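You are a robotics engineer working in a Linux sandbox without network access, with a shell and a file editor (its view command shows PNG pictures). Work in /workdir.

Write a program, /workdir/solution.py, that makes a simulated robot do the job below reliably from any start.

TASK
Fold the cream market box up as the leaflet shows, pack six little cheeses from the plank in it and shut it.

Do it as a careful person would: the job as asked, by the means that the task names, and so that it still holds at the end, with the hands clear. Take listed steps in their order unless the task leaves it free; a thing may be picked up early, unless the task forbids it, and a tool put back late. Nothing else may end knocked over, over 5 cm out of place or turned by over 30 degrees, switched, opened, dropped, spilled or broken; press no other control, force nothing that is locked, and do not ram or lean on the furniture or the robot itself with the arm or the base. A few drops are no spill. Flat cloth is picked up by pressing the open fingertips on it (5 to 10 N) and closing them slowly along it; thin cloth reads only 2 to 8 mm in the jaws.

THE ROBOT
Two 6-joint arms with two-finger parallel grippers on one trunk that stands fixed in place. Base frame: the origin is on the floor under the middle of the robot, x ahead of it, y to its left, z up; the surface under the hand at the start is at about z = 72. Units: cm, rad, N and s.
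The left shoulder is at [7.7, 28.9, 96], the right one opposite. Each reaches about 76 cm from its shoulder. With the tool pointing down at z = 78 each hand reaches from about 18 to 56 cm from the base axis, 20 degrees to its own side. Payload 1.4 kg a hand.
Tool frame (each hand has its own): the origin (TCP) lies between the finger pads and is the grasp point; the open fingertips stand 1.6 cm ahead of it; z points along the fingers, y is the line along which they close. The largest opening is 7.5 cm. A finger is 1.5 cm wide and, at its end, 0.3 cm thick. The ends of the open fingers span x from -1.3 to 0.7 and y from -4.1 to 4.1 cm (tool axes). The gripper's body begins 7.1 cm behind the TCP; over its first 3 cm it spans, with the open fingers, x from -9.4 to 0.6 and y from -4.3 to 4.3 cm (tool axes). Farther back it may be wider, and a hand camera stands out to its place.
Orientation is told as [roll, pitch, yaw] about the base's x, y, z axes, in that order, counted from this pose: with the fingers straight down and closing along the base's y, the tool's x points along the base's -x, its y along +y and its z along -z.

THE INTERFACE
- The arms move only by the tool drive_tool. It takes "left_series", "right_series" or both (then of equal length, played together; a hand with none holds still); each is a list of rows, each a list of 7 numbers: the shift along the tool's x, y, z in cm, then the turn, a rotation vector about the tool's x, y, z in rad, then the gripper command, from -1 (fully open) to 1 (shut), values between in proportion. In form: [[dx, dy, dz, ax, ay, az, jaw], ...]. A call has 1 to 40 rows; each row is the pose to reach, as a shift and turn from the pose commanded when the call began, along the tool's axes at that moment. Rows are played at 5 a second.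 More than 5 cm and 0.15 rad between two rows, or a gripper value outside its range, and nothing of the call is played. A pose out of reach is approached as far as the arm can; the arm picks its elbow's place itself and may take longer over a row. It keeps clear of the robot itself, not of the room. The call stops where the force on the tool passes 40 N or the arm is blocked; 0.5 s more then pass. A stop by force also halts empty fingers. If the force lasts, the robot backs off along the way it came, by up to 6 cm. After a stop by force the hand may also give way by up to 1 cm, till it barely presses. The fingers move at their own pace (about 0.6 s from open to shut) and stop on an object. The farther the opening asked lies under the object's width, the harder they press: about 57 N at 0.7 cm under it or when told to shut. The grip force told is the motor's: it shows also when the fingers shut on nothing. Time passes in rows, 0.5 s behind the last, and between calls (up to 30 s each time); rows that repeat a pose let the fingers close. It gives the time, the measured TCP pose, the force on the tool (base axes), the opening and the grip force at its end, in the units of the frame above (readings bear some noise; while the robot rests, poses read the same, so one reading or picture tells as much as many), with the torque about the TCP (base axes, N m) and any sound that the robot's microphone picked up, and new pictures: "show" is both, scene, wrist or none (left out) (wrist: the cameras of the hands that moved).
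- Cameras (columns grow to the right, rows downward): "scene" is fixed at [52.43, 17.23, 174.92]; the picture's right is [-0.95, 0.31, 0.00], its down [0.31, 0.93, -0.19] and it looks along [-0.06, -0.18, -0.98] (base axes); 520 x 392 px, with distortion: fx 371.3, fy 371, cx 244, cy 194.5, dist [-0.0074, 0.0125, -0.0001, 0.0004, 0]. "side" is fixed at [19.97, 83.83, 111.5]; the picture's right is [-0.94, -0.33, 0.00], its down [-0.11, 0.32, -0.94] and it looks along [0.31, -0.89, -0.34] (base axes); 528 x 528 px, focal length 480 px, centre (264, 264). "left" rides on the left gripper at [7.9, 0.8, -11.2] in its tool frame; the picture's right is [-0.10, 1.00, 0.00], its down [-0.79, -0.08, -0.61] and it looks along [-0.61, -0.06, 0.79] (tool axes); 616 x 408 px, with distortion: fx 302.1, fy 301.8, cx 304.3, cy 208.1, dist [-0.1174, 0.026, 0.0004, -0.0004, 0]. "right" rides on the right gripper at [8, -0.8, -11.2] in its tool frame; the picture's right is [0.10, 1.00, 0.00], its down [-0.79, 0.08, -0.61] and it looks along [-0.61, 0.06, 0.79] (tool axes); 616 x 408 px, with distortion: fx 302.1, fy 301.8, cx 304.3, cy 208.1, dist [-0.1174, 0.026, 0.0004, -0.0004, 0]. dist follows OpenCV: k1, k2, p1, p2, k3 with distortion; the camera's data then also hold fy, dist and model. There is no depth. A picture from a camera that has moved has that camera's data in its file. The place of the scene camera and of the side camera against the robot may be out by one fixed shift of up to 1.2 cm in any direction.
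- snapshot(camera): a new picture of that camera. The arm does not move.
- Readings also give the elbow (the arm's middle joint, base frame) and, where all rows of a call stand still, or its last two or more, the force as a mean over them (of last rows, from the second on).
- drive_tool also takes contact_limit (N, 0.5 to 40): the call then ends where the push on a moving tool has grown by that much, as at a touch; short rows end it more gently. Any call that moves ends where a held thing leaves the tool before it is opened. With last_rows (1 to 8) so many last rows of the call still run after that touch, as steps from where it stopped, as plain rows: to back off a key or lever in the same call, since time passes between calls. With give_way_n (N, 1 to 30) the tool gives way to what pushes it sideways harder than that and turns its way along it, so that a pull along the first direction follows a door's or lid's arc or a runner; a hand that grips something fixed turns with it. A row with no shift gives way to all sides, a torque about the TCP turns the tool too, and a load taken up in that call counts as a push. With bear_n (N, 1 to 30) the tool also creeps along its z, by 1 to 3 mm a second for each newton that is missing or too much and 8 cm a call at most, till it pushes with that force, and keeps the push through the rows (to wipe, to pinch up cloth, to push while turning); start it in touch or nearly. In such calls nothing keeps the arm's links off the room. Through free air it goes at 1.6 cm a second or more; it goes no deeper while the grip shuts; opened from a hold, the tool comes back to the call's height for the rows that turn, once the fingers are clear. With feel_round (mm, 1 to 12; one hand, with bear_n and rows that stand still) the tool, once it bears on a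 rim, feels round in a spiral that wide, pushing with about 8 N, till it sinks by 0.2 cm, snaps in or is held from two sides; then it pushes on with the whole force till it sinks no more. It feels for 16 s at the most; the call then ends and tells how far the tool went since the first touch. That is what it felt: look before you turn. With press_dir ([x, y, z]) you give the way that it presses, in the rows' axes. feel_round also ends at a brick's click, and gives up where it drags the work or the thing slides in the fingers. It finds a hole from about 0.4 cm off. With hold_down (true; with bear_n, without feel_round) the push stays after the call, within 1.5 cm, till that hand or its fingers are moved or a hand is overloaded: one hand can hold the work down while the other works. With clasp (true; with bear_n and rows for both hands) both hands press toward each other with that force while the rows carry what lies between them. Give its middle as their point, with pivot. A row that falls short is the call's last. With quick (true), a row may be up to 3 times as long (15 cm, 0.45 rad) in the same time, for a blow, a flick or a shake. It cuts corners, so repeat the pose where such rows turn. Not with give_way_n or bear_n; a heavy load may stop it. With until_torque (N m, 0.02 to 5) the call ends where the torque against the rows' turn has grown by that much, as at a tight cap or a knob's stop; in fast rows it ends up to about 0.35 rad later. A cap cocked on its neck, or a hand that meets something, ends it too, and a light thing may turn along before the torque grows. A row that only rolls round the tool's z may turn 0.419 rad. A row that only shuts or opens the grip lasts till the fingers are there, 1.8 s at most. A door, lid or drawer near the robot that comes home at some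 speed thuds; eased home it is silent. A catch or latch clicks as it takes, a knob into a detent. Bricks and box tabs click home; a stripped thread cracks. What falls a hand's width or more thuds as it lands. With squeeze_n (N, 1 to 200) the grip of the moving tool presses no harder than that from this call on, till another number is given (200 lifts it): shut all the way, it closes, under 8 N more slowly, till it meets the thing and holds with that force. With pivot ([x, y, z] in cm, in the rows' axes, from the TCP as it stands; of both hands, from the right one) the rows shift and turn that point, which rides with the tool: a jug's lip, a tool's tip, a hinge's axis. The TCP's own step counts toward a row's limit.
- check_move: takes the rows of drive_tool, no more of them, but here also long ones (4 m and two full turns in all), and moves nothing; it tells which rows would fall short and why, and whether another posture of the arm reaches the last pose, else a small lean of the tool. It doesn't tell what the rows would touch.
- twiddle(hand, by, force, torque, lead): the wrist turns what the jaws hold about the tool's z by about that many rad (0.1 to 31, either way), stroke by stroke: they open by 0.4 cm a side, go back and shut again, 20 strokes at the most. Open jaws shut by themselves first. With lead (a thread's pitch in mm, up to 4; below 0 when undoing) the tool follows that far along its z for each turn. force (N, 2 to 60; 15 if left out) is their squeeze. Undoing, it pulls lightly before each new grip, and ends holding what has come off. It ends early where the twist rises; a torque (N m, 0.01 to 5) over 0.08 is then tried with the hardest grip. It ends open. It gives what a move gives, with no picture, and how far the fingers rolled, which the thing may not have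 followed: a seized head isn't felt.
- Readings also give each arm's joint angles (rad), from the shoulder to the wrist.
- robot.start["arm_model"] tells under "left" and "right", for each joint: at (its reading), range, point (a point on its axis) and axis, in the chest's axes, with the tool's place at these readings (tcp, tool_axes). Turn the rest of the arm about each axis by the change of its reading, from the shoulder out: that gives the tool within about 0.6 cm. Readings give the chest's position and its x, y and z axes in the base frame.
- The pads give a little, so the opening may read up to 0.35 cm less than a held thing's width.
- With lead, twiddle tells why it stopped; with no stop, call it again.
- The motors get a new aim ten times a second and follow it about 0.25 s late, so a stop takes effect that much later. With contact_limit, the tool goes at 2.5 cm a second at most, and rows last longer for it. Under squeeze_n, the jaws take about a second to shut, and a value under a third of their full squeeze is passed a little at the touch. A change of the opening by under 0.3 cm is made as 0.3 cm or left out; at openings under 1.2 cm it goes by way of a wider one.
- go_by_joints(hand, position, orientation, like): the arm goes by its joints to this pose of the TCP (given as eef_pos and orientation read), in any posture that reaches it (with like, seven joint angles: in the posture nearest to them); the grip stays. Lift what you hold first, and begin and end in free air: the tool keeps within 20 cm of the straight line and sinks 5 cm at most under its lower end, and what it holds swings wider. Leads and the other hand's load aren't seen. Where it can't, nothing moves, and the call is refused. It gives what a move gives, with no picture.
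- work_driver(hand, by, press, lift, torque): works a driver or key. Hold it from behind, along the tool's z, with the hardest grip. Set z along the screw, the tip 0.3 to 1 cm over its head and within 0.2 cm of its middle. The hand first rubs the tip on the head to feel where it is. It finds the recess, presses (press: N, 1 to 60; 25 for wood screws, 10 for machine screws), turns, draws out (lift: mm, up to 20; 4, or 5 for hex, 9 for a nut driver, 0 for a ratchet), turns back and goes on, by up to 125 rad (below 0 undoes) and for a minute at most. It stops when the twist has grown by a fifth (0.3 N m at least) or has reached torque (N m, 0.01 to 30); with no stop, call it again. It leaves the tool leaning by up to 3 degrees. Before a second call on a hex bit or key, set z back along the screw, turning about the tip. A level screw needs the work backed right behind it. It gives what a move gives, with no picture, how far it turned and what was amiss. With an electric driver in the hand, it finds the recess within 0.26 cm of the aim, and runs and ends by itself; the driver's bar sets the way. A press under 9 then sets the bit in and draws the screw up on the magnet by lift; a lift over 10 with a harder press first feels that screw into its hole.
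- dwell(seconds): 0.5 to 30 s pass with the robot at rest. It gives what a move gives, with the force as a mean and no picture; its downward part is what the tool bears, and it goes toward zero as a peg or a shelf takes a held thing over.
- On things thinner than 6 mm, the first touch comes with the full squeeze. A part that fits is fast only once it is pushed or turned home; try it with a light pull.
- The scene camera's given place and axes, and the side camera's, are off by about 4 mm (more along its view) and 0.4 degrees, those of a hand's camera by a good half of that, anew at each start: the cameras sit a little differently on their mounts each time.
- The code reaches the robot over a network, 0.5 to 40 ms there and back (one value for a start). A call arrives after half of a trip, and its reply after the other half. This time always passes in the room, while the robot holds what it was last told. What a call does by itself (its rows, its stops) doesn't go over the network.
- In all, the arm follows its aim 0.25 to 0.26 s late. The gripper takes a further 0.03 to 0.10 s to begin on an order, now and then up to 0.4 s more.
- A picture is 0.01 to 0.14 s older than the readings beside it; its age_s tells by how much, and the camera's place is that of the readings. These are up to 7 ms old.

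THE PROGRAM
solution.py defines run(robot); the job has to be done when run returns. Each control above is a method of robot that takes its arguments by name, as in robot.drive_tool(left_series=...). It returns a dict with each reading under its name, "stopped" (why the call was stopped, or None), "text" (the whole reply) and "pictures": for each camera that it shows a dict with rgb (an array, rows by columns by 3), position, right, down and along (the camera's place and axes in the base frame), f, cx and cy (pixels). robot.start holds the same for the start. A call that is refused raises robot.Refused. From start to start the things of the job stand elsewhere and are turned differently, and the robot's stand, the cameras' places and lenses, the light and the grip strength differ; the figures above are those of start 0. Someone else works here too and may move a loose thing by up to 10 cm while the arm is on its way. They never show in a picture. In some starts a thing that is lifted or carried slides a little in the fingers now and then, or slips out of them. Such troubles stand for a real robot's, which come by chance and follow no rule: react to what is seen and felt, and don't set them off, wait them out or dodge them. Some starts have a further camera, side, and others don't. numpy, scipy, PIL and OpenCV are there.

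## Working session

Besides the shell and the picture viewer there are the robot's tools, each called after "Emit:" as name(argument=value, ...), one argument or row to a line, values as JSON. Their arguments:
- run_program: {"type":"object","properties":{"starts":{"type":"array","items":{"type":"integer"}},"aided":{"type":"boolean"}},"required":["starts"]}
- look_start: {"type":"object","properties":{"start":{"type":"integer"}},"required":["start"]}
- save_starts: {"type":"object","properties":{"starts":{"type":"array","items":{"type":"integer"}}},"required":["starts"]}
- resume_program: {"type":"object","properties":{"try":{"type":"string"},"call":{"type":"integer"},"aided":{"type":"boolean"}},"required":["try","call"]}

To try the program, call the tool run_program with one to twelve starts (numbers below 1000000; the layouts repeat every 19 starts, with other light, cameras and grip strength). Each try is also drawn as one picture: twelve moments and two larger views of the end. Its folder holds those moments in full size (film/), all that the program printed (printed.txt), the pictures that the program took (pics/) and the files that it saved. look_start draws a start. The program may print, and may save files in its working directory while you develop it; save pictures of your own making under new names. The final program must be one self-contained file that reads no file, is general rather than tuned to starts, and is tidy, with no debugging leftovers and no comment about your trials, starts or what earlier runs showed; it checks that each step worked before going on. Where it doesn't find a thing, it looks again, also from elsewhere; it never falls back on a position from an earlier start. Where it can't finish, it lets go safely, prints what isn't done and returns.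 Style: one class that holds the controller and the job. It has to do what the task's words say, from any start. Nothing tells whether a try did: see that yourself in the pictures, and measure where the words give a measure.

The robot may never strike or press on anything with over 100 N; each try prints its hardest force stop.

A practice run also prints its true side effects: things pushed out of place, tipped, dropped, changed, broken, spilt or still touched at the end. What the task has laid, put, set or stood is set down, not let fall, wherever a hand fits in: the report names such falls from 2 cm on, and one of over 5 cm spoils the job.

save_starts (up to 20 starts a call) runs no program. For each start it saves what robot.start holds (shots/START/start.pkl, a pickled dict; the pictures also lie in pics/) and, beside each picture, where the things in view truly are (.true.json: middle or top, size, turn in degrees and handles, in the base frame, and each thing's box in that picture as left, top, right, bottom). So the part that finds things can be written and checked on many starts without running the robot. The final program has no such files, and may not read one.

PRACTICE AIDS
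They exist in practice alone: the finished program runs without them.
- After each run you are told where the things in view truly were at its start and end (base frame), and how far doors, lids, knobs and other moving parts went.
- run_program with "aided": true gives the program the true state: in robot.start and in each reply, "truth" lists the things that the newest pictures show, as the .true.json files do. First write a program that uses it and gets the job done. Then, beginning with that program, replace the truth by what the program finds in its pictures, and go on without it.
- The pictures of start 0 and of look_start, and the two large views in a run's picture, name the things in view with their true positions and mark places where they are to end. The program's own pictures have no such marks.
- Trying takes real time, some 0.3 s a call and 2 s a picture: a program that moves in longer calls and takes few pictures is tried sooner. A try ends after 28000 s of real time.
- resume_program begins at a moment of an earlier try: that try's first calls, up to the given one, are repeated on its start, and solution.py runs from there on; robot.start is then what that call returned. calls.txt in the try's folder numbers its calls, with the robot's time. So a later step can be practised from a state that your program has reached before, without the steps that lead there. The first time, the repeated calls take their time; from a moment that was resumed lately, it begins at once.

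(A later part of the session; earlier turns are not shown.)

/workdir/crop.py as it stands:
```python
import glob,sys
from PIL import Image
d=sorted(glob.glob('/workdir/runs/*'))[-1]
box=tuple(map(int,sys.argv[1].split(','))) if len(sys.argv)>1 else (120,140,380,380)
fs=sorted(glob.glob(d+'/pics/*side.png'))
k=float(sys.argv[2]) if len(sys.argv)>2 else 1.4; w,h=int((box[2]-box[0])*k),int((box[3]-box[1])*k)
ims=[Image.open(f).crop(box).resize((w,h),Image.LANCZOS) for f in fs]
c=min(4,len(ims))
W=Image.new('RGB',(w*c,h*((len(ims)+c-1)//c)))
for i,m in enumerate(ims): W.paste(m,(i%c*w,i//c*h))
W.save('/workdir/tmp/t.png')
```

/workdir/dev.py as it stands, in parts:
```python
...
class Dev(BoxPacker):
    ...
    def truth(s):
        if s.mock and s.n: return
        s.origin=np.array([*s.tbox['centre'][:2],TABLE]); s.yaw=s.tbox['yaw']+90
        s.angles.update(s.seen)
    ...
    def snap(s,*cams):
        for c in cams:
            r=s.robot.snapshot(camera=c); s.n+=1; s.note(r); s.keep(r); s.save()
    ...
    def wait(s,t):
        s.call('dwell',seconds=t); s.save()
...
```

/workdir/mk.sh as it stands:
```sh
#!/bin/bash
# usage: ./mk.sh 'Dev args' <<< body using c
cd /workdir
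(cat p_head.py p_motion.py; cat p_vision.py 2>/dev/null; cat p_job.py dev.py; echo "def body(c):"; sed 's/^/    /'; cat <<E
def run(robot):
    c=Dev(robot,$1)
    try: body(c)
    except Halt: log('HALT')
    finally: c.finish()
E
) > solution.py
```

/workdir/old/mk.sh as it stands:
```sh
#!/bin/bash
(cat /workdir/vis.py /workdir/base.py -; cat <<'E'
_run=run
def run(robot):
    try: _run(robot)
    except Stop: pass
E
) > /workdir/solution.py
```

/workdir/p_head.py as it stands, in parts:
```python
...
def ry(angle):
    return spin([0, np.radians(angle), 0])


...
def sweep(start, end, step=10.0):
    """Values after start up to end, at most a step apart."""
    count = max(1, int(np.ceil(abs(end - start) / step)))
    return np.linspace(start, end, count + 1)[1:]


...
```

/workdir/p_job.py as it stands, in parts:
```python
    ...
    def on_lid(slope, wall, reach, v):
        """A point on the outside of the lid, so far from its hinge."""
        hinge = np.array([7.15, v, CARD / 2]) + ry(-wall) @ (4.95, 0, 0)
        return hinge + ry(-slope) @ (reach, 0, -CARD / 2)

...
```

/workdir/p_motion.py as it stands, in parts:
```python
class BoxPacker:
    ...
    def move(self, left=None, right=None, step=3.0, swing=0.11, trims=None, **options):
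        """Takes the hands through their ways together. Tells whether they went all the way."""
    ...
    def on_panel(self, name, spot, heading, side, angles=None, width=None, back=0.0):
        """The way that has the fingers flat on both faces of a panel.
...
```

Emit:
resume_program(
  try="runs/041_start0",
  call=109,
  aided=true,
)

```text
start 0: the program ran to its end; ended at 384 s after 19 calls; force stops 0; side effects: none; picture: runs/059_start0/film.png
truly, at the start (base frame, cm): cream market box middle [41.6, 13.0, 72.1], turned -88.0 degrees; little cheese middle [45.0, -17.7, 74.2], turned 120.0 degrees; cream market box inside top [41.8, 13.0, 72.3], turned -88.0 degrees; little cheese middle [36.8, -17.7, 74.2], turned -5.0 degrees; little cheese middle [36.8, -9.3, 74.2], turned -59.0 degrees; little cheese middle [53.2, -17.7, 74.2], turned 66.0 degrees; little cheese middle [45.0, -9.3, 74.2], turned -162.0 degrees; little cheese middle [53.2, -9.3, 74.2], turned -56.0 degrees; plank middle [45.0, -13.5, 72.5], turned -90.0 degrees; cream market box front wall middle [32.0, 12.6, 72.1], turned to -0.0 degrees (shut 90.0, open 0.0); cream market box wall top middle [29.2, 12.5, 72.1], turned to 0.0 degrees (shut 90.0, open 0.0); cream market box inner wall middle [26.5, 12.4, 72.1], turned to 0.0 degrees (shut 90.0, open 0.0); cream market box right front ear middle [32.4, 0.5, 72.1], turned to -0.0 degrees (shut 90.0, open 0.0); cream market box right side middle [42.1, 0.9, 72.1], turned to 0.0 degrees (shut 90.0, open 0.0); cream market box left front ear middle [31.4, 24.7, 72.1], turned to -0.0 degrees (shut 90.0, open 0.0); cream market box left side middle [41.2, 25.1, 72.1], turned to -0.0 degrees (shut 90.0, open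 0.0)
truly, at the end (base frame, cm): cream market box middle [48.4, 9.2, 72.1], turned -22.0 degrees; little cheese middle [45.0, -17.7, 74.2], turned 120.0 degrees; cream market box inside top [48.5, 9.3, 72.3], turned -22.0 degrees; little cheese middle [36.8, -17.7, 74.2], turned -5.0 degrees; little cheese middle [36.8, -9.3, 74.2], turned -59.0 degrees; little cheese middle [53.2, -17.7, 74.2], turned 66.0 degrees; little cheese middle [45.0, -9.3, 74.2], turned -162.0 degrees; little cheese middle [53.2, -9.3, 74.2], turned -56.0 degrees; cream market box left lid wing middle [42.2, 23.2, 80.7], turned to 4.7 degrees (shut 90.0, open 0.0); cream market box left back ear middle [44.7, 18.6, 74.7], turned to 78.8 degrees (shut 90.0, open 0.0); cream market box left side middle [39.4, 12.8, 74.6], turned to 88.6 degrees (shut 90.0, open 0.0); cream market box lid middle [52.5, 19.2, 80.4], turned to 77.4 degrees (shut 90.0, open 0.0); cream market box back wall middle [52.0, 17.9, 73.0], turned to 20.1 degrees (shut 90.0, open 0.0); cream market box lid flap middle [52.1, 18.2, 89.0], turned to -1.3 degrees (shut 90.0, open 0.0); cream market box left front ear middle [39.5, 5.4, 74.7], turned to 89.8 degrees (shut 90.0, open 0.0); bottled plums jar middle [38.6, -57.0, 100.3], turned 168.0 degrees
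truly, parts that move: cream market box front wall turns from 90 (shut) to 0 (open) degrees: -0 at the start, -0 to 89.6 on the way, 89.5 at the end; cream market box wall top turns from 90 (shut) to 0 (open) degrees: 0 at the start, 0 to 80.8 on the way, 80.1 at the end; cream market box inner wall turns from 90 (shut) to 0 (open) degrees: 0 at the start, 0 to 99.7 on the way, 98.9 at the end; cream market box right front ear turns from 90 (shut) to 0 (open) degrees: -0 at the start, -0 to 89.6 on the way, 89.6 at the end; cream market box right side turns from 90 (shut) to 0 (open) degrees: 0 at the start, 0 to 88.7 on the way, 88.7 at the end; cream market box left front ear turns from 90 (shut) to 0 (open) degrees: -0 at the start, -0 to 89.9 on the way, 89.8 at the end; cream market box left side turns from 90 (shut) to 0 (open) degrees: -0 at the start, -0 to 88.7 on the way, 88.6 at the end; cream market box right back ear turns from 90 (shut) to 0 (open) degrees: 82.9 at the start, 82.6 to 82.9 on the way, 82.6 at the end
```

```bash
cd /workdir && ./lg 200 | tail -19; python3 crop.py 120,170,400,400 1.3
```

```text
/workdir/runs/059_start0
110 carry r(-7.0 -4.6 2.5) d(-0.2 0.4 0.3) F(-3.8 1.1 0.4) w0.87 B(0.6 0.4)+0/0  
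111  r(-7.0 -5.1 9.6) d(-0.2 -0.1 -0.6) F(-0.1 0.8 -0.9) B(0.1 -0.1)+0/0  
112  r(-45.4 -26.1 22.9) d(0.1 0.1 -0.1) F(-0.5 -1.4 -0.4) B(0.1 -0.1)+0/0 L=4 BW=31 
113  l(15.9 15.8 13.7) d(-0.1 0.0 -0.2) F(-3.3 0.2 0.5) B(0.0 0.0)+0/0 L=4 BW=31 
114 at l(14.6 11.0 4.9) d(0.1 0.2 0.2) F(-1.8 1.2 -0.4) B(-0.4 -0.0)-3/0 L=4 BW=30 
115 pinch l(14.5 10.7 4.9) d(0.0 -0.1 0.3) F(0.8 0.6 1.6) w0.23 B(-0.3 -0.7)-2/3 LLW=21 L=8 BW=26 
116  l(13.9 10.7 5.5) d(-0.1 -0.1 0.2) F(1.5 -0.2 1.0) w0.23 B(-0.5 -0.8)-2/0 LLW=10 L=9 BW=30 
117 carry l(13.8 10.9 5.4) d(-0.3 0.1 0.1) F(1.2 -1.4 -0.9) w0.23 B(-1.0 -0.5)-4/0 LLW=11 L=8 BW=30 
118 70 l(12.8 10.6 3.7) d(-0.6 -0.2 0.6) F(2.4 0.4 4.9) w0.23 B(-0.6 -0.7)-5/29 LLW=5 L=66 BW=29 
119 120 l(9.7 8.8 3.4) d(-0.5 -2.0 1.2) F(-0.8 -0.8 3.8) w0.23 B(0.2 -3.3)-3/29 LLW=6 L=118 BW=29 
121 141 l(8.7 8.6 3.4) d(-0.6 -2.2 2.4) F(-0.9 1.0 6.9) w0.23 B(-0.1 -3.9)-2/1 LLW=9 L=128 BW=14 
124 back l(11.9 9.7 4.9) d(0.1 -1.1 0.4) F(0.1 -1.9 -0.1) w0.23 B(0.1 -2.5)-2/6 LLW=3 L=82 BW=17 
125 open l(11.9 10.2 4.8) d(0.0 -0.6 0.2) F(-0.3 -0.0 -0.2) B(0.1 -2.5)-2/0 LLW=5 L=77 BW=20 
127 rest l(11.9 10.2 4.7) d(0.0 -0.6 0.2) F(-0.9 0.1 -0.1) B(0.1 -2.5)-2/0 LLW=5 L=77 BW=20 
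```

View /workdir/tmp/t.png

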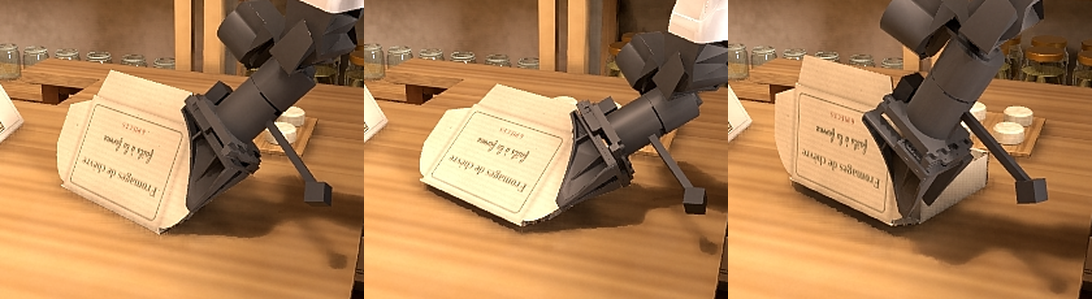

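```bash
cd /workdir && ./mk.sh 'resume=(59,128)' <<'EOF'
c.truth(); c.hide=('WT','IW','FW','LFE','RFE','LBE','RBE','LS','RS')
n='left lid wing'
def G(b,l,w=None,wing=0,back=0,dz=0):
    way=c.on_panel(n,(15.8,10.8),-150,-1,{'back wall':b,'lid':l,n:wing},w,back); return way._replace(point=way.point+(0,0,dz))
def probe(b,l,tag):
    c.move([G(b,l,4,5)]*4,tag='open'); c.wait(2); c.move([G(b,l,4,5)],tag=tag); c.wait(15); c.move([G(b,l,4,5)],tag=tag); c.truth()
    b,l=c.angles['back wall'],c.angles['lid']
    c.move([G(b,l,4,5)]+[G(b,l,0,5)]*5,tag='pinch'); return b,l
c.move([G(20,77,4,5)]+[G(20,77,0,5)]*5,tag='pinch')
c.move([G(20,a,wing=8) for a in sweep(77,5)],step=1,tag='flat'); c.wait(12); c.move([G(20,5,wing=8)],tag='held')
c.move([G(20,a,wing=8) for a in sweep(5,35)],step=1,tag='35')
b,l=probe(20,35,'rest1')
c.move([G(20,a,wing=5,dz=-.5) for a in sweep(l,92)],step=1,tag='92'); c.wait(12); c.move([G(20,92,wing=5,dz=-.5)],tag='held')
c.move([G(20,a,wing=5) for a in sweep(92,72)],step=1,tag='72')
b,l=probe(20,72,'rest2')
c.move([G(20,a,wing=5,dz=-.5) for a in sweep(l,105)],step=1,tag='105')
for i in range(8): c.wait(30)
c.move([G(20,105,wing=5,dz=-.5)],tag='held')
c.move([G(20,a,wing=5) for a in sweep(105,78)],step=1,tag='78')
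probe(20,78,'rest3')
EOF
python3 dry.py 0
```

```text
dry ok
```

Emit:
resume_program(
  try="runs/059_start0",
  call=128,
  aided=true,
)

```text
start 0: the program ran to its end; ended at 744 s after 38 calls; force stops 0; side effects: cheese box left dust is still touched; picture: runs/060_start0/film.png
truly, at the start (base frame, cm): cream market box middle [41.6, 13.0, 72.1], turned -88.0 degrees; little cheese middle [45.0, -17.7, 74.2], turned 120.0 degrees; cream market box inside top [41.8, 13.0, 72.3], turned -88.0 degrees; little cheese middle [36.8, -17.7, 74.2], turned -5.0 degrees; little cheese middle [36.8, -9.3, 74.2], turned -59.0 degrees; little cheese middle [53.2, -17.7, 74.2], turned 66.0 degrees; little cheese middle [45.0, -9.3, 74.2], turned -162.0 degrees; little cheese middle [53.2, -9.3, 74.2], turned -56.0 degrees; plank middle [45.0, -13.5, 72.5], turned -90.0 degrees; cream market box front wall middle [32.0, 12.6, 72.1], turned to -0.0 degrees (shut 90.0, open 0.0); cream market box wall top middle [29.2, 12.5, 72.1], turned to 0.0 degrees (shut 90.0, open 0.0); cream market box inner wall middle [26.5, 12.4, 72.1], turned to 0.0 degrees (shut 90.0, open 0.0); cream market box right front ear middle [32.4, 0.5, 72.1], turned to -0.0 degrees (shut 90.0, open 0.0); cream market box right side middle [42.1, 0.9, 72.1], turned to 0.0 degrees (shut 90.0, open 0.0); cream market box left front ear middle [31.4, 24.7, 72.1], turned to -0.0 degrees (shut 90.0, open 0.0); cream market box left side middle [41.2, 25.1, 72.1], turned to -0.0 degrees (shut 90.0, open 0.0)
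truly, at the end (base frame, cm): cream market box middle [54.2, 7.7, 72.2], turned -27.0 degrees; little cheese middle [45.0, -17.7, 74.2], turned 120.0 degrees; cream market box inside top [54.3, 7.8, 72.3], turned -27.0 degrees; little cheese middle [36.8, -17.7, 74.2], turned -5.0 degrees; little cheese middle [36.8, -9.3, 74.2], turned -59.0 degrees; little cheese middle [53.2, -17.7, 74.2], turned 66.0 degrees; little cheese middle [45.0, -9.3, 74.2], turned -162.0 degrees; little cheese middle [53.2, -9.3, 74.2], turned -56.0 degrees; cream market box left lid wing middle [49.1, 22.0, 80.9], turned to 8.2 degrees (shut 90.0, open 0.0); cream market box left back ear middle [51.2, 17.4, 74.7], turned to 80.0 degrees (shut 90.0, open 0.0); cream market box left side middle [45.5, 12.1, 74.6], turned to 88.7 degrees (shut 90.0, open 0.0); cream market box lid middle [59.0, 17.3, 80.6], turned to 75.7 degrees (shut 90.0, open 0.0); cream market box back wall middle [58.4, 16.1, 73.1], turned to 22.2 degrees (shut 90.0, open 0.0); cream market box lid flap middle [58.5, 16.3, 89.2], turned to -1.1 degrees (shut 90.0, open 0.0); cream market box left front ear middle [45.1, 4.6, 74.7], turned to 89.7 degrees (shut 90.0, open 0.0); bottled plums jar middle [38.6, -57.0, 100.3], turned 168.0 degrees
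truly, parts that move: cream market box front wall turns from 90 (shut) to 0 (open) degrees: -0 at the start, -0 to 89.6 on the way, 89.5 at the end; cream market box wall top turns from 90 (shut) to 0 (open) degrees: 0 at the start, 0 to 80.8 on the way, 80.1 at the end; cream market box inner wall turns from 90 (shut) to 0 (open) degrees: 0 at the start, 0 to 99.7 on the way, 98.9 at the end; cream market box right front ear turns from 90 (shut) to 0 (open) degrees: -0 at the start, -0 to 89.6 on the way, 89.6 at the end; cream market box right side turns from 90 (shut) to 0 (open) degrees: 0 at the start, 0 to 88.7 on the way, 88.7 at the end; cream market box left front ear turns from 90 (shut) to 0 (open) degrees: -0 at the start, -0 to 89.9 on the way, 89.7 at the end; cream market box left side turns from 90 (shut) to 0 (open) degrees: -0 at the start, -0 to 88.7 on the way, 88.7 at the end; cream market box right back ear turns from 90 (shut) to 0 (open) degrees: 82.9 at the start, 82.1 to 82.9 on the way, 82.1 at the end
```

```bash
cd /workdir && ./lg 200 | sed 's/l(.*B(/B(/'
```

```text
/workdir/runs/060_start0
129 pinch B(0.0 -1.1)-3/0 LLW=8 L=76 BW=20 
130 flat B(1.9 -1.8)+1/41 LLW=4 L=46 BW=20 
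132 held B(1.9 -1.8)+1/41 LLW=4 L=46 BW=20 
133 35 B(0.5 -1.5)+1/12 LLW=7 L=46 BW=20 
134 open B(0.4 -1.6)+0/7 LLW=7 L=51 BW=20 
136 rest1 B(0.4 -1.6)+0/7 LLW=7 L=51 BW=20 
138 rest1 B(0.4 -1.6)+0/7 LLW=7 L=51 BW=20 
139 pinch B(-0.1 -0.7)-3/4 LLW=8 L=55 BW=20 
140 92 B(-0.2 -2.1)-2/0 LLW=8 L=90 BW=20 
142 held B(-0.2 -2.1)-2/0 LLW=7 L=90 BW=20 
143 72 B(0.1 -1.7)-1/0 LLW=7 L=71 BW=21 
144 open B(0.1 -1.7)-1/0 LLW=7 L=71 BW=21 
146 rest2 B(0.1 -1.7)-1/0 LLW=7 L=71 BW=21 
148 rest2 B(0.1 -1.7)-1/0 LLW=7 L=71 BW=21 
149 pinch B(-0.1 -1.0)-2/0 LLW=8 L=70 BW=21 
150 105 B(0.2 -1.9)-1/0 LLW=8 L=103 BW=21 
159 held B(0.2 -1.9)-1/0 LLW=8 L=103 BW=22 
160 78 B(0.3 -1.6)-1/1 LLW=7 L=77 BW=22 
161 open B(0.3 -1.6)-1/0 LLW=7 L=77 BW=22 
163 rest3 B(0.3 -1.6)-1/0 LLW=7 L=77 BW=22 
165 rest3 B(0.3 -1.6)-1/0 LLW=7 L=77 BW=22 
166 pinch B(0.0 -1.1)-3/0 LLW=8 L=76 BW=22 
```

```bash
cd /workdir && ./mk.sh 'resume=(57,210)' <<'EOF'
c.truth()
S,P=c.front_stop,c.lid_push
def face(slope,fold,f,gap=0,r=2.5,down=0):
    u,_,z=c.on_lid(slope,90,13.25,0)+ry(-slope-fold)@(r,0,-.15-gap); return S(u,z,30,0)._replace(force=(f,0,-down))
c.move(right=[S(-8.3,3.5),S(-9.5,7.5),S(-9.5,11.5)],step=1,tag='b1')
c.move([P(153,90,7,0.5,48,1.5,1.5)],step=.6,tag='153')
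c.move(right=[face(151,57,0,1),face(151,57,.3),face(151,70,1.5),face(151,85,3),face(151,100,4.5),face(151,108,5)],step=.6,tag='push'); c.snap('side')
c.move([P(160,90,7,.5,48,3,3)],[face(159,108,5)],step=.5,tag='d1')
c.move([P(168,90,7,.5,48,4,3)],[face(166,101,4.5)],step=.5,tag='d2'); c.snap('side')
c.move(right=[S(-8.5,6.5,v=0),S(-9,9,v=-12)],step=1,tag='away'); c.snap('side')
c.move([P(180,90,8,0,48,7,2)],step=.6,tag='d3')
c.wait(12)
c.move([P(180,90,8,0,48),P(165,90,8,0,48)],step=.6,tag='up1'); c.wait(30)
c.move([P(140,90,10,0,48)],step=.6,tag='up2'); c.snap('side')
EOF
python3 dry.py 0
```

```text
call 1 right 2.2 flank @7;
call 3 arms 2.1 tip-tip @13;
call 5 arms 1.4 tip-tip @4;
call 6 arms 1.4 tip-tip @4;
call 8 right 2.7 flank @3; arms 2.4 tip-tip @1;
dry ok
```

Emit:
resume_program(
  try="runs/057_start0",
  call=210,
  aided=true,
)

```text
start 0: the program ran to its end; ended at 663 s after 15 calls; force stops 0; side effects: cheese box lid is still touched; picture: runs/061_start0/film.png
truly, at the start (base frame, cm): cream market box middle [41.6, 13.0, 72.1], turned -88.0 degrees; little cheese middle [45.0, -17.7, 74.2], turned 120.0 degrees; cream market box inside top [41.8, 13.0, 72.3], turned -88.0 degrees; little cheese middle [36.8, -17.7, 74.2], turned -5.0 degrees; little cheese middle [36.8, -9.3, 74.2], turned -59.0 degrees; little cheese middle [53.2, -17.7, 74.2], turned 66.0 degrees; little cheese middle [45.0, -9.3, 74.2], turned -162.0 degrees; little cheese middle [53.2, -9.3, 74.2], turned -56.0 degrees; plank middle [45.0, -13.5, 72.5], turned -90.0 degrees; cream market box front wall middle [32.0, 12.6, 72.1], turned to -0.0 degrees (shut 90.0, open 0.0); cream market box wall top middle [29.2, 12.5, 72.1], turned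 to 0.0 degrees (shut 90.0, open 0.0); cream market box inner wall middle [26.5, 12.4, 72.1], turned to 0.0 degrees (shut 90.0, open 0.0); cream market box right front ear middle [32.4, 0.5, 72.1], turned to -0.0 degrees (shut 90.0, open 0.0); cream market box right side middle [42.1, 0.9, 72.1], turned to 0.0 degrees (shut 90.0, open 0.0); cream market box left front ear middle [31.4, 24.7, 72.1], turned to -0.0 degrees (shut 90.0, open 0.0); cream market box left side middle [41.2, 25.1, 72.1], turned to -0.0 degrees (shut 90.0, open 0.0)
truly, at the end (base frame, cm): cream market box middle [41.5, 9.3, 72.1], turned -65.0 degrees; little cheese middle [45.5, 10.1, 73.5], turned 52.0 degrees; cream market box inside top [41.7, 9.4, 72.3], turned -65.0 degrees; little cheese middle [42.9, 15.7, 73.5], turned -15.0 degrees; little cheese middle [47.5, 5.3, 73.5], turned 178.0 degrees; little cheese middle [39.6, 7.6, 73.5], turned -110.0 degrees; little cheese middle [37.6, 12.8, 73.5], turned 130.0 degrees; little cheese middle [42.0, 2.2, 73.5], turned -1.0 degrees; cream market box lid flap middle [36.7, 7.1, 84.2], turned to 38.9 degrees (shut 90.0, open 0.0); cream market box lid middle [43.6, 10.3, 80.7], turned to 63.5 degrees (shut 90.0, open 0.0); cream market box wall top middle [35.3, 6.4, 77.1], turned to 79.3 degrees (shut 90.0, open 0.0); cream market box left lid wing middle [38.5, 18.1, 79.3], turned to 90.0 degrees (shut 90.0, open 0.0); cream market box right front ear middle [38.2, 0.3, 74.7], turned to 89.6 degrees (shut 90.0, open 0.0); cream market box inner wall middle [35.7, 6.6, 74.8], turned to 99.7 degrees (shut 90.0, open 0.0); cream market box right lid wing middle [46.4, 1.4, 79.3], turned to 87.6 degrees (shut 90.0, open 0.0); cream market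 box front wall middle [35.0, 6.3, 74.6], turned to 89.5 degrees (shut 90.0, open 0.0)
truly, parts that move: cream market box front wall turns from 90 (shut) to 0 (open) degrees: -0 at the start, -0 to 89.5 on the way, 89.5 at the end; cream market box wall top turns from 90 (shut) to 0 (open) degrees: 0 at the start, 0 to 79.3 on the way, 79.3 at the end; cream market box inner wall turns from 90 (shut) to 0 (open) degrees: 0 at the start, 0 to 99.7 on the way, 99.7 at the end; cream market box right front ear turns from 90 (shut) to 0 (open) degrees: -0 at the start, -0 to 89.6 on the way, 89.6 at the end; cream market box right side turns from 90 (shut) to 0 (open) degrees: 0 at the start, 0 to 0 on the way, 0 at the end; cream market box left front ear turns from 90 (shut) to 0 (open) degrees: -0 at the start, -0 to -0 on the way, -0 at the end; cream market box left side turns from 90 (shut) to 0 (open) degrees: -0 at the start, -0 to 89 on the way, 89 at the end; cream market box lid turns from 90 (shut) to 0 (open) degrees: 52.1 at the start, 52.1 to 86.6 on the way, 63.5 at the end
```

```bash
cd /workdir && ./lg 220 | tail -19; python3 crop.py 200,200,400,380 1.5
```

```text
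/workdir/runs/061_start0
211 b1 r(-9.8 -1.1 11.2) d(-0.3 -0.1 -0.3) F(0.0 0.1 -1.8) B(0.0 0.0)+0/0 L=52 LF=57 LLW=90 BW=90 RLW=92 
212 153 l(0.7 0.4 8.6) d(-0.3 -0.1 0.2) F(0.6 -0.5 1.6) B(0.0 0.0)+0/0 L=60 LF=57 LLW=90 BW=90 
213 push r(-4.6 -0.1 9.9) d(0.4 -0.1 0.6) F(-5.1 -0.0 1.9) B(0.4 0.1)+0/0 LF=93 L=68 LLW=90 BW=84 
215 d1 l(-1.0 1.1 7.0) d(-1.6 0.6 -0.7) F(1.2 -0.9 1.4) r(-2.4 0.4 10.7) d(3.1 0.4 3.2) F(0.5 -0.4 0.9) B(1.1 0.2)+1/0 L=77 LF=57 LLW=90 LS=89 BW=90 
216 d2 l(-1.4 1.2 6.1) d(-1.7 0.7 -0.6) F(1.4 0.5 3.1) r(-2.9 0.1 8.8) d(3.0 0.1 2.8) F(0.9 -0.3 0.7) B(1.1 0.2)+1/0 L=83 LF=53 LLW=90 LS=89 
218 away r(-9.0 -11.9 8.9) d(0.0 0.1 -0.1) F(1.4 1.1 -0.9) B(1.1 0.2)+1/0 L=83 LF=52 LLW=90 LS=89 BW=90 
220 d3 l(-1.6 0.6 5.3) d(-0.7 0.6 0.1) F(1.2 5.5 10.7) B(1.1 0.2)+1/0 L=86 LF=26 LLW=90 LS=89 BW=90 
222 up1 l(-0.8 -0.2 7.4) d(-0.3 -0.2 0.0) F(0.3 -0.3 0.3) B(1.0 0.1)+1/0 L=80 LF=39 LLW=90 BW=86 
224 up2 l(-0.8 -0.0 11.4) d(-0.3 -0.0 -0.2) F(0.3 -0.1 0.0) B(1.0 0.1)+1/0 LF=39 L=64 LLW=90 RLW=88 
```

View /workdir/tmp/t.png

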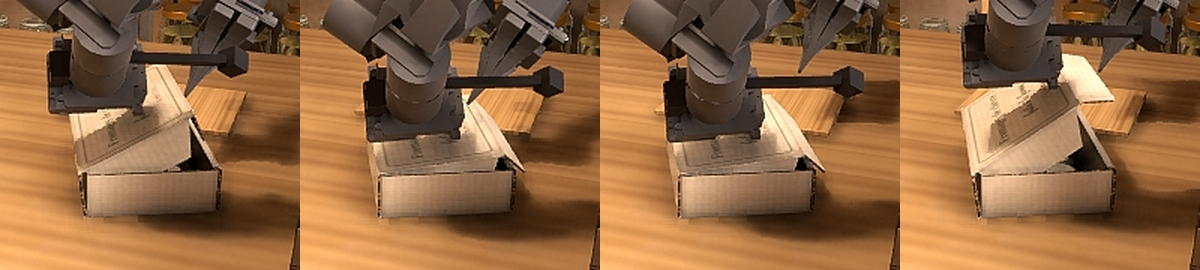

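```bash
cd /workdir && python3 - <<'EOF'
s=open('tmp/pack.txt').read()
s=s[:s.index("def tipat")]+'''def tipat(slope,fold): return c.on_lid(slope,90,13.25,0)+ry(-slope-fold)@(4.15,0,0)
def push(slope,fold,f,pitch=22,gap=0):
    u,_,z=tipat(slope,fold); return S(u-gap,z-1.0,pitch,0)._replace(force=(f,0,0))
c.move(right=[S(-8.3,3.5),S(-8.8,7,v=0)],step=1,tag='b1')
c.move([P(155,90,7.5,0,48,1.5,1)],step=.6,tag='156')
c.move(right=[push(154,75,0,gap=.7),push(154,75,.3),push(154,88,1),push(154,100,1.5),push(154,107,1.8)],step=.6,tag='push'); c.snap('side')
c.move([P(163,90,7.5,0,48,5,1)],step=.6,tag='d1')
c.move([P(170,90,7.5,0,48,8,1)],step=.6,tag='d2'); c.snap('side')
c.move(right=[S(-8.5,6.3),S(-9,9,v=-12)],step=1,tag='away')
c.move([P(180,90,8,0,45,7,1)],step=.6,tag='d3')
c.wait(12)
c.move([P(180,90,8),P(165,90,8)],step=.6,tag='up1'); c.wait(20)
c.move([P(140,90,10)],step=.6,tag='up2'); c.snap('side')
'''
open('tmp/pack.txt','w').write(s)
EOF
(echo "n='lid flap'
c.wait(10)
c.move([c.lid_grip(n,a,0,lift=-.2) for a in sweep(125,92)],step=1,tag='back')"; cat tmp/pack.txt) | ./mk.sh 'resume=(49,144)'; python3 dry.py 0
```

```text
call 58 right 1.7 flank @4;
call 59 right 1.7 flank @1;
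call 60 right 2.6 flank @1;
call 65 right 2.9 flank @5;
call 68 right 2.6 flank @6;
call 70 arms 1.0 tip-tip @9;
call 72 arms 0.7 tip-tip @1;
call 73 arms 1.2 tip-tip @1;
call 75 arms 2.6 tip-tip @1;
dry ok
```

Emit:
resume_program(
  try="runs/049_start0",
  call=144,
  aided=true,
)

```text
start 0: the program ran to its end; ended at 657 s after 81 calls; force stops 0; side effects: none; picture: runs/062_start0/film.png
truly, at the start (base frame, cm): cream market box middle [41.6, 13.0, 72.1], turned -88.0 degrees; little cheese middle [45.0, -17.7, 74.2], turned 120.0 degrees; cream market box inside top [41.8, 13.0, 72.3], turned -88.0 degrees; little cheese middle [36.8, -17.7, 74.2], turned -5.0 degrees; little cheese middle [36.8, -9.3, 74.2], turned -59.0 degrees; little cheese middle [53.2, -17.7, 74.2], turned 66.0 degrees; little cheese middle [45.0, -9.3, 74.2], turned -162.0 degrees; little cheese middle [53.2, -9.3, 74.2], turned -56.0 degrees; plank middle [45.0, -13.5, 72.5], turned -90.0 degrees; cream market box front wall middle [32.0, 12.6, 72.1], turned to -0.0 degrees (shut 90.0, open 0.0); cream market box wall top middle [29.2, 12.5, 72.1], turned to 0.0 degrees (shut 90.0, open 0.0); cream market box inner wall middle [26.5, 12.4, 72.1], turned to 0.0 degrees (shut 90.0, open 0.0); cream market box right front ear middle [32.4, 0.5, 72.1], turned to -0.0 degrees (shut 90.0, open 0.0); cream market box right side middle [42.1, 0.9, 72.1], turned to 0.0 degrees (shut 90.0, open 0.0); cream market box left front ear middle [31.4, 24.7, 72.1], turned to -0.0 degrees (shut 90.0, open 0.0); cream market box left side middle [41.2, 25.1, 72.1], turned to -0.0 degrees (shut 90.0, open 0.0)
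truly, at the end (base frame, cm): cream market box middle [40.8, 8.5, 72.1], turned -66.0 degrees; little cheese middle [36.2, -17.7, 74.2], turned -6.0 degrees; cream market box inside top [41.0, 8.6, 72.3], turned -66.0 degrees; cream market box lid middle [41.5, 8.8, 77.0], turned to 92.6 degrees (shut 90.0, open 0.0); cream market box right front ear middle [37.3, -0.4, 74.6], turned to 89.6 degrees (shut 90.0, open 0.0); cream market box wall top middle [34.6, 5.8, 77.1], turned to 79.5 degrees (shut 90.0, open 0.0); cream market box lid flap middle [35.3, 6.1, 75.0], turned to 87.0 degrees (shut 90.0, open 0.0); cream market box inner wall middle [34.9, 5.9, 74.8], turned to 99.5 degrees (shut 90.0, open 0.0); cream market box back wall middle [47.5, 11.5, 74.6], turned to 87.4 degrees (shut 90.0, open 0.0); cream market box front wall middle [34.3, 5.6, 74.6], turned to 89.5 degrees (shut 90.0, open 0.0); cream market box left lid wing middle [37.5, 17.1, 75.2], turned to 90.0 degrees (shut 90.0, open 0.0); cream market box right side middle [44.8, -0.3, 74.6], turned to 89.5 degrees (shut 90.0, open 0.0); cream market box right lid wing middle [45.0, 0.3, 75.2], turned to 87.9 degrees (shut 90.0, open 0.0); cream market box left side middle [36.9, 17.4, 74.6], turned to 89.5 degrees (shut 90.0, open 0.0); cream market box left back ear middle [44.3, 17.7, 74.6], turned to 89.4 degrees (shut 90.0, open 0.0); plank middle [45.0, -13.5, 72.5], turned -90.0 degrees
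truly, parts that move: cream market box front wall turns from 90 (shut) to 0 (open) degrees: -0 at the start, -0 to 89.6 on the way, 89.5 at the end; cream market box wall top turns from 90 (shut) to 0 (open) degrees: 0 at the start, 0 to 80.2 on the way, 79.5 at the end; cream market box inner wall turns from 90 (shut) to 0 (open) degrees: 0 at the start, 0 to 100.3 on the way, 99.5 at the end; cream market box right front ear turns from 90 (shut) to 0 (open) degrees: -0 at the start, -0 to 89.6 on the way, 89.6 at the end; cream market box right side turns from 90 (shut) to 0 (open) degrees: 0 at the start, 0 to 89.5 on the way, 89.5 at the end; cream market box left front ear turns from 90 (shut) to 0 (open) degrees: -0 at the start, -0 to -0 on the way, -0 at the end; cream market box left side turns from 90 (shut) to 0 (open) degrees: -0 at the start, -0 to 89.5 on the way, 89.5 at the end; cream market box lid flap turns from 90 (shut) to 0 (open) degrees: 124.7 at the start, 73.6 to 124.7 on the way, 87 at the end
```

```bash
cd /workdir && ./lg 200 | grep -E "^\[|stopped" | cut -c1-150; ./lg 200 | tail -13; python3 crop.py 200,200,400,380 1.5
```

```text
156 lift r(0.8 -26.5 11.0) d(-0.1 0.1 -1.0) F(-1.2 -0.7 0.6) w2.13 B(0.0 0.0)+0/0 RLW=92 stopped in row 8 (right hand): the held thing left the tool; 
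['(3.9 5.2 1.5)', '(3.8 -6.1 1.5)', '(-2.0 -0.8 1.5)', '(-2.1 4.8 1.5)', '(-2.4 -6.8 1.5)']
208 leave r(-7.0 -5.2 6.9) d(-0.2 -0.2 -0.3) F(0.9 0.4 -1.3) B(0.0 0.0)+0/0 LLW=90 L=9 LF=74 RS=89 
209 stop r(-7.3 -1.1 3.1) d(-0.0 -0.1 0.1) F(-1.9 0.2 1.1) B(0.0 0.0)+0/0 LLW=90 L=9 LF=74 RS=89 
210 115 l(3.4 0.1 13.2) d(-0.3 0.1 -0.1) F(1.4 -0.0 -0.3) B(0.1 -1.9)-7/0 L=25 LF=74 LLW=90 RS=89 
211 150 l(1.1 -0.1 9.3) d(-0.2 -0.1 0.3) F(-0.5 0.4 1.9) B(-0.0 -0.1)+0/0 L=52 LF=74 LLW=90 BW=90 
212 b1 r(-9.0 -0.2 6.7) d(-0.2 -0.2 -0.3) F(0.8 -0.2 -1.4) B(0.0 0.0)+0/0 L=52 LF=74 LLW=90 BW=90 
213 156 l(0.7 -0.1 8.5) d(0.2 -0.1 0.1) F(2.1 -0.8 1.0) B(0.0 0.0)+0/0 L=60 LF=74 LLW=90 BW=90 
214 push r(-5.3 -0.2 5.9) d(0.0 -0.2 -0.1) F(-2.8 -0.3 -0.1) B(0.0 0.0)+0/0 L=60 LF=105 LLW=90 BW=90 
216 d1 l(0.8 -0.2 8.2) d(0.8 -0.2 0.8) F(1.8 0.5 6.4) B(0.0 0.0)+0/0 L=60 LF=104 LLW=90 BW=90 
217 d2 l(0.3 0.2 6.0) d(0.5 0.2 -0.5) F(2.4 -1.5 6.2) B(0.0 0.0)+0/0 L=79 LF=105 BW=90 LLW=90 
219 away r(-9.0 -12.0 9.0) d(-0.0 -0.0 -0.0) F(2.1 0.7 -1.7) B(-0.1 0.0)+0/0 L=83 LF=96 BW=90 LLW=90 LS=89 
220 d3 l(-0.8 0.8 4.6) d(0.1 0.8 -0.6) F(2.7 3.3 7.3) B(-0.2 0.1)+0/0 L=92 LF=88 BW=90 LLW=90 LS=90 
222 up1 l(-0.8 -0.0 6.9) d(-0.3 -0.0 -0.5) F(0.3 -0.1 -1.0) B(-0.2 -0.0)+0/0 L=93 LF=87 BW=87 LLW=90 
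224 up2 l(-0.7 0.0 11.2) d(-0.3 0.0 -0.4) F(0.1 0.3 -1.1) B(-0.2 -0.0)+0/0 L=93 LF=87 BW=87 LLW=90 
```

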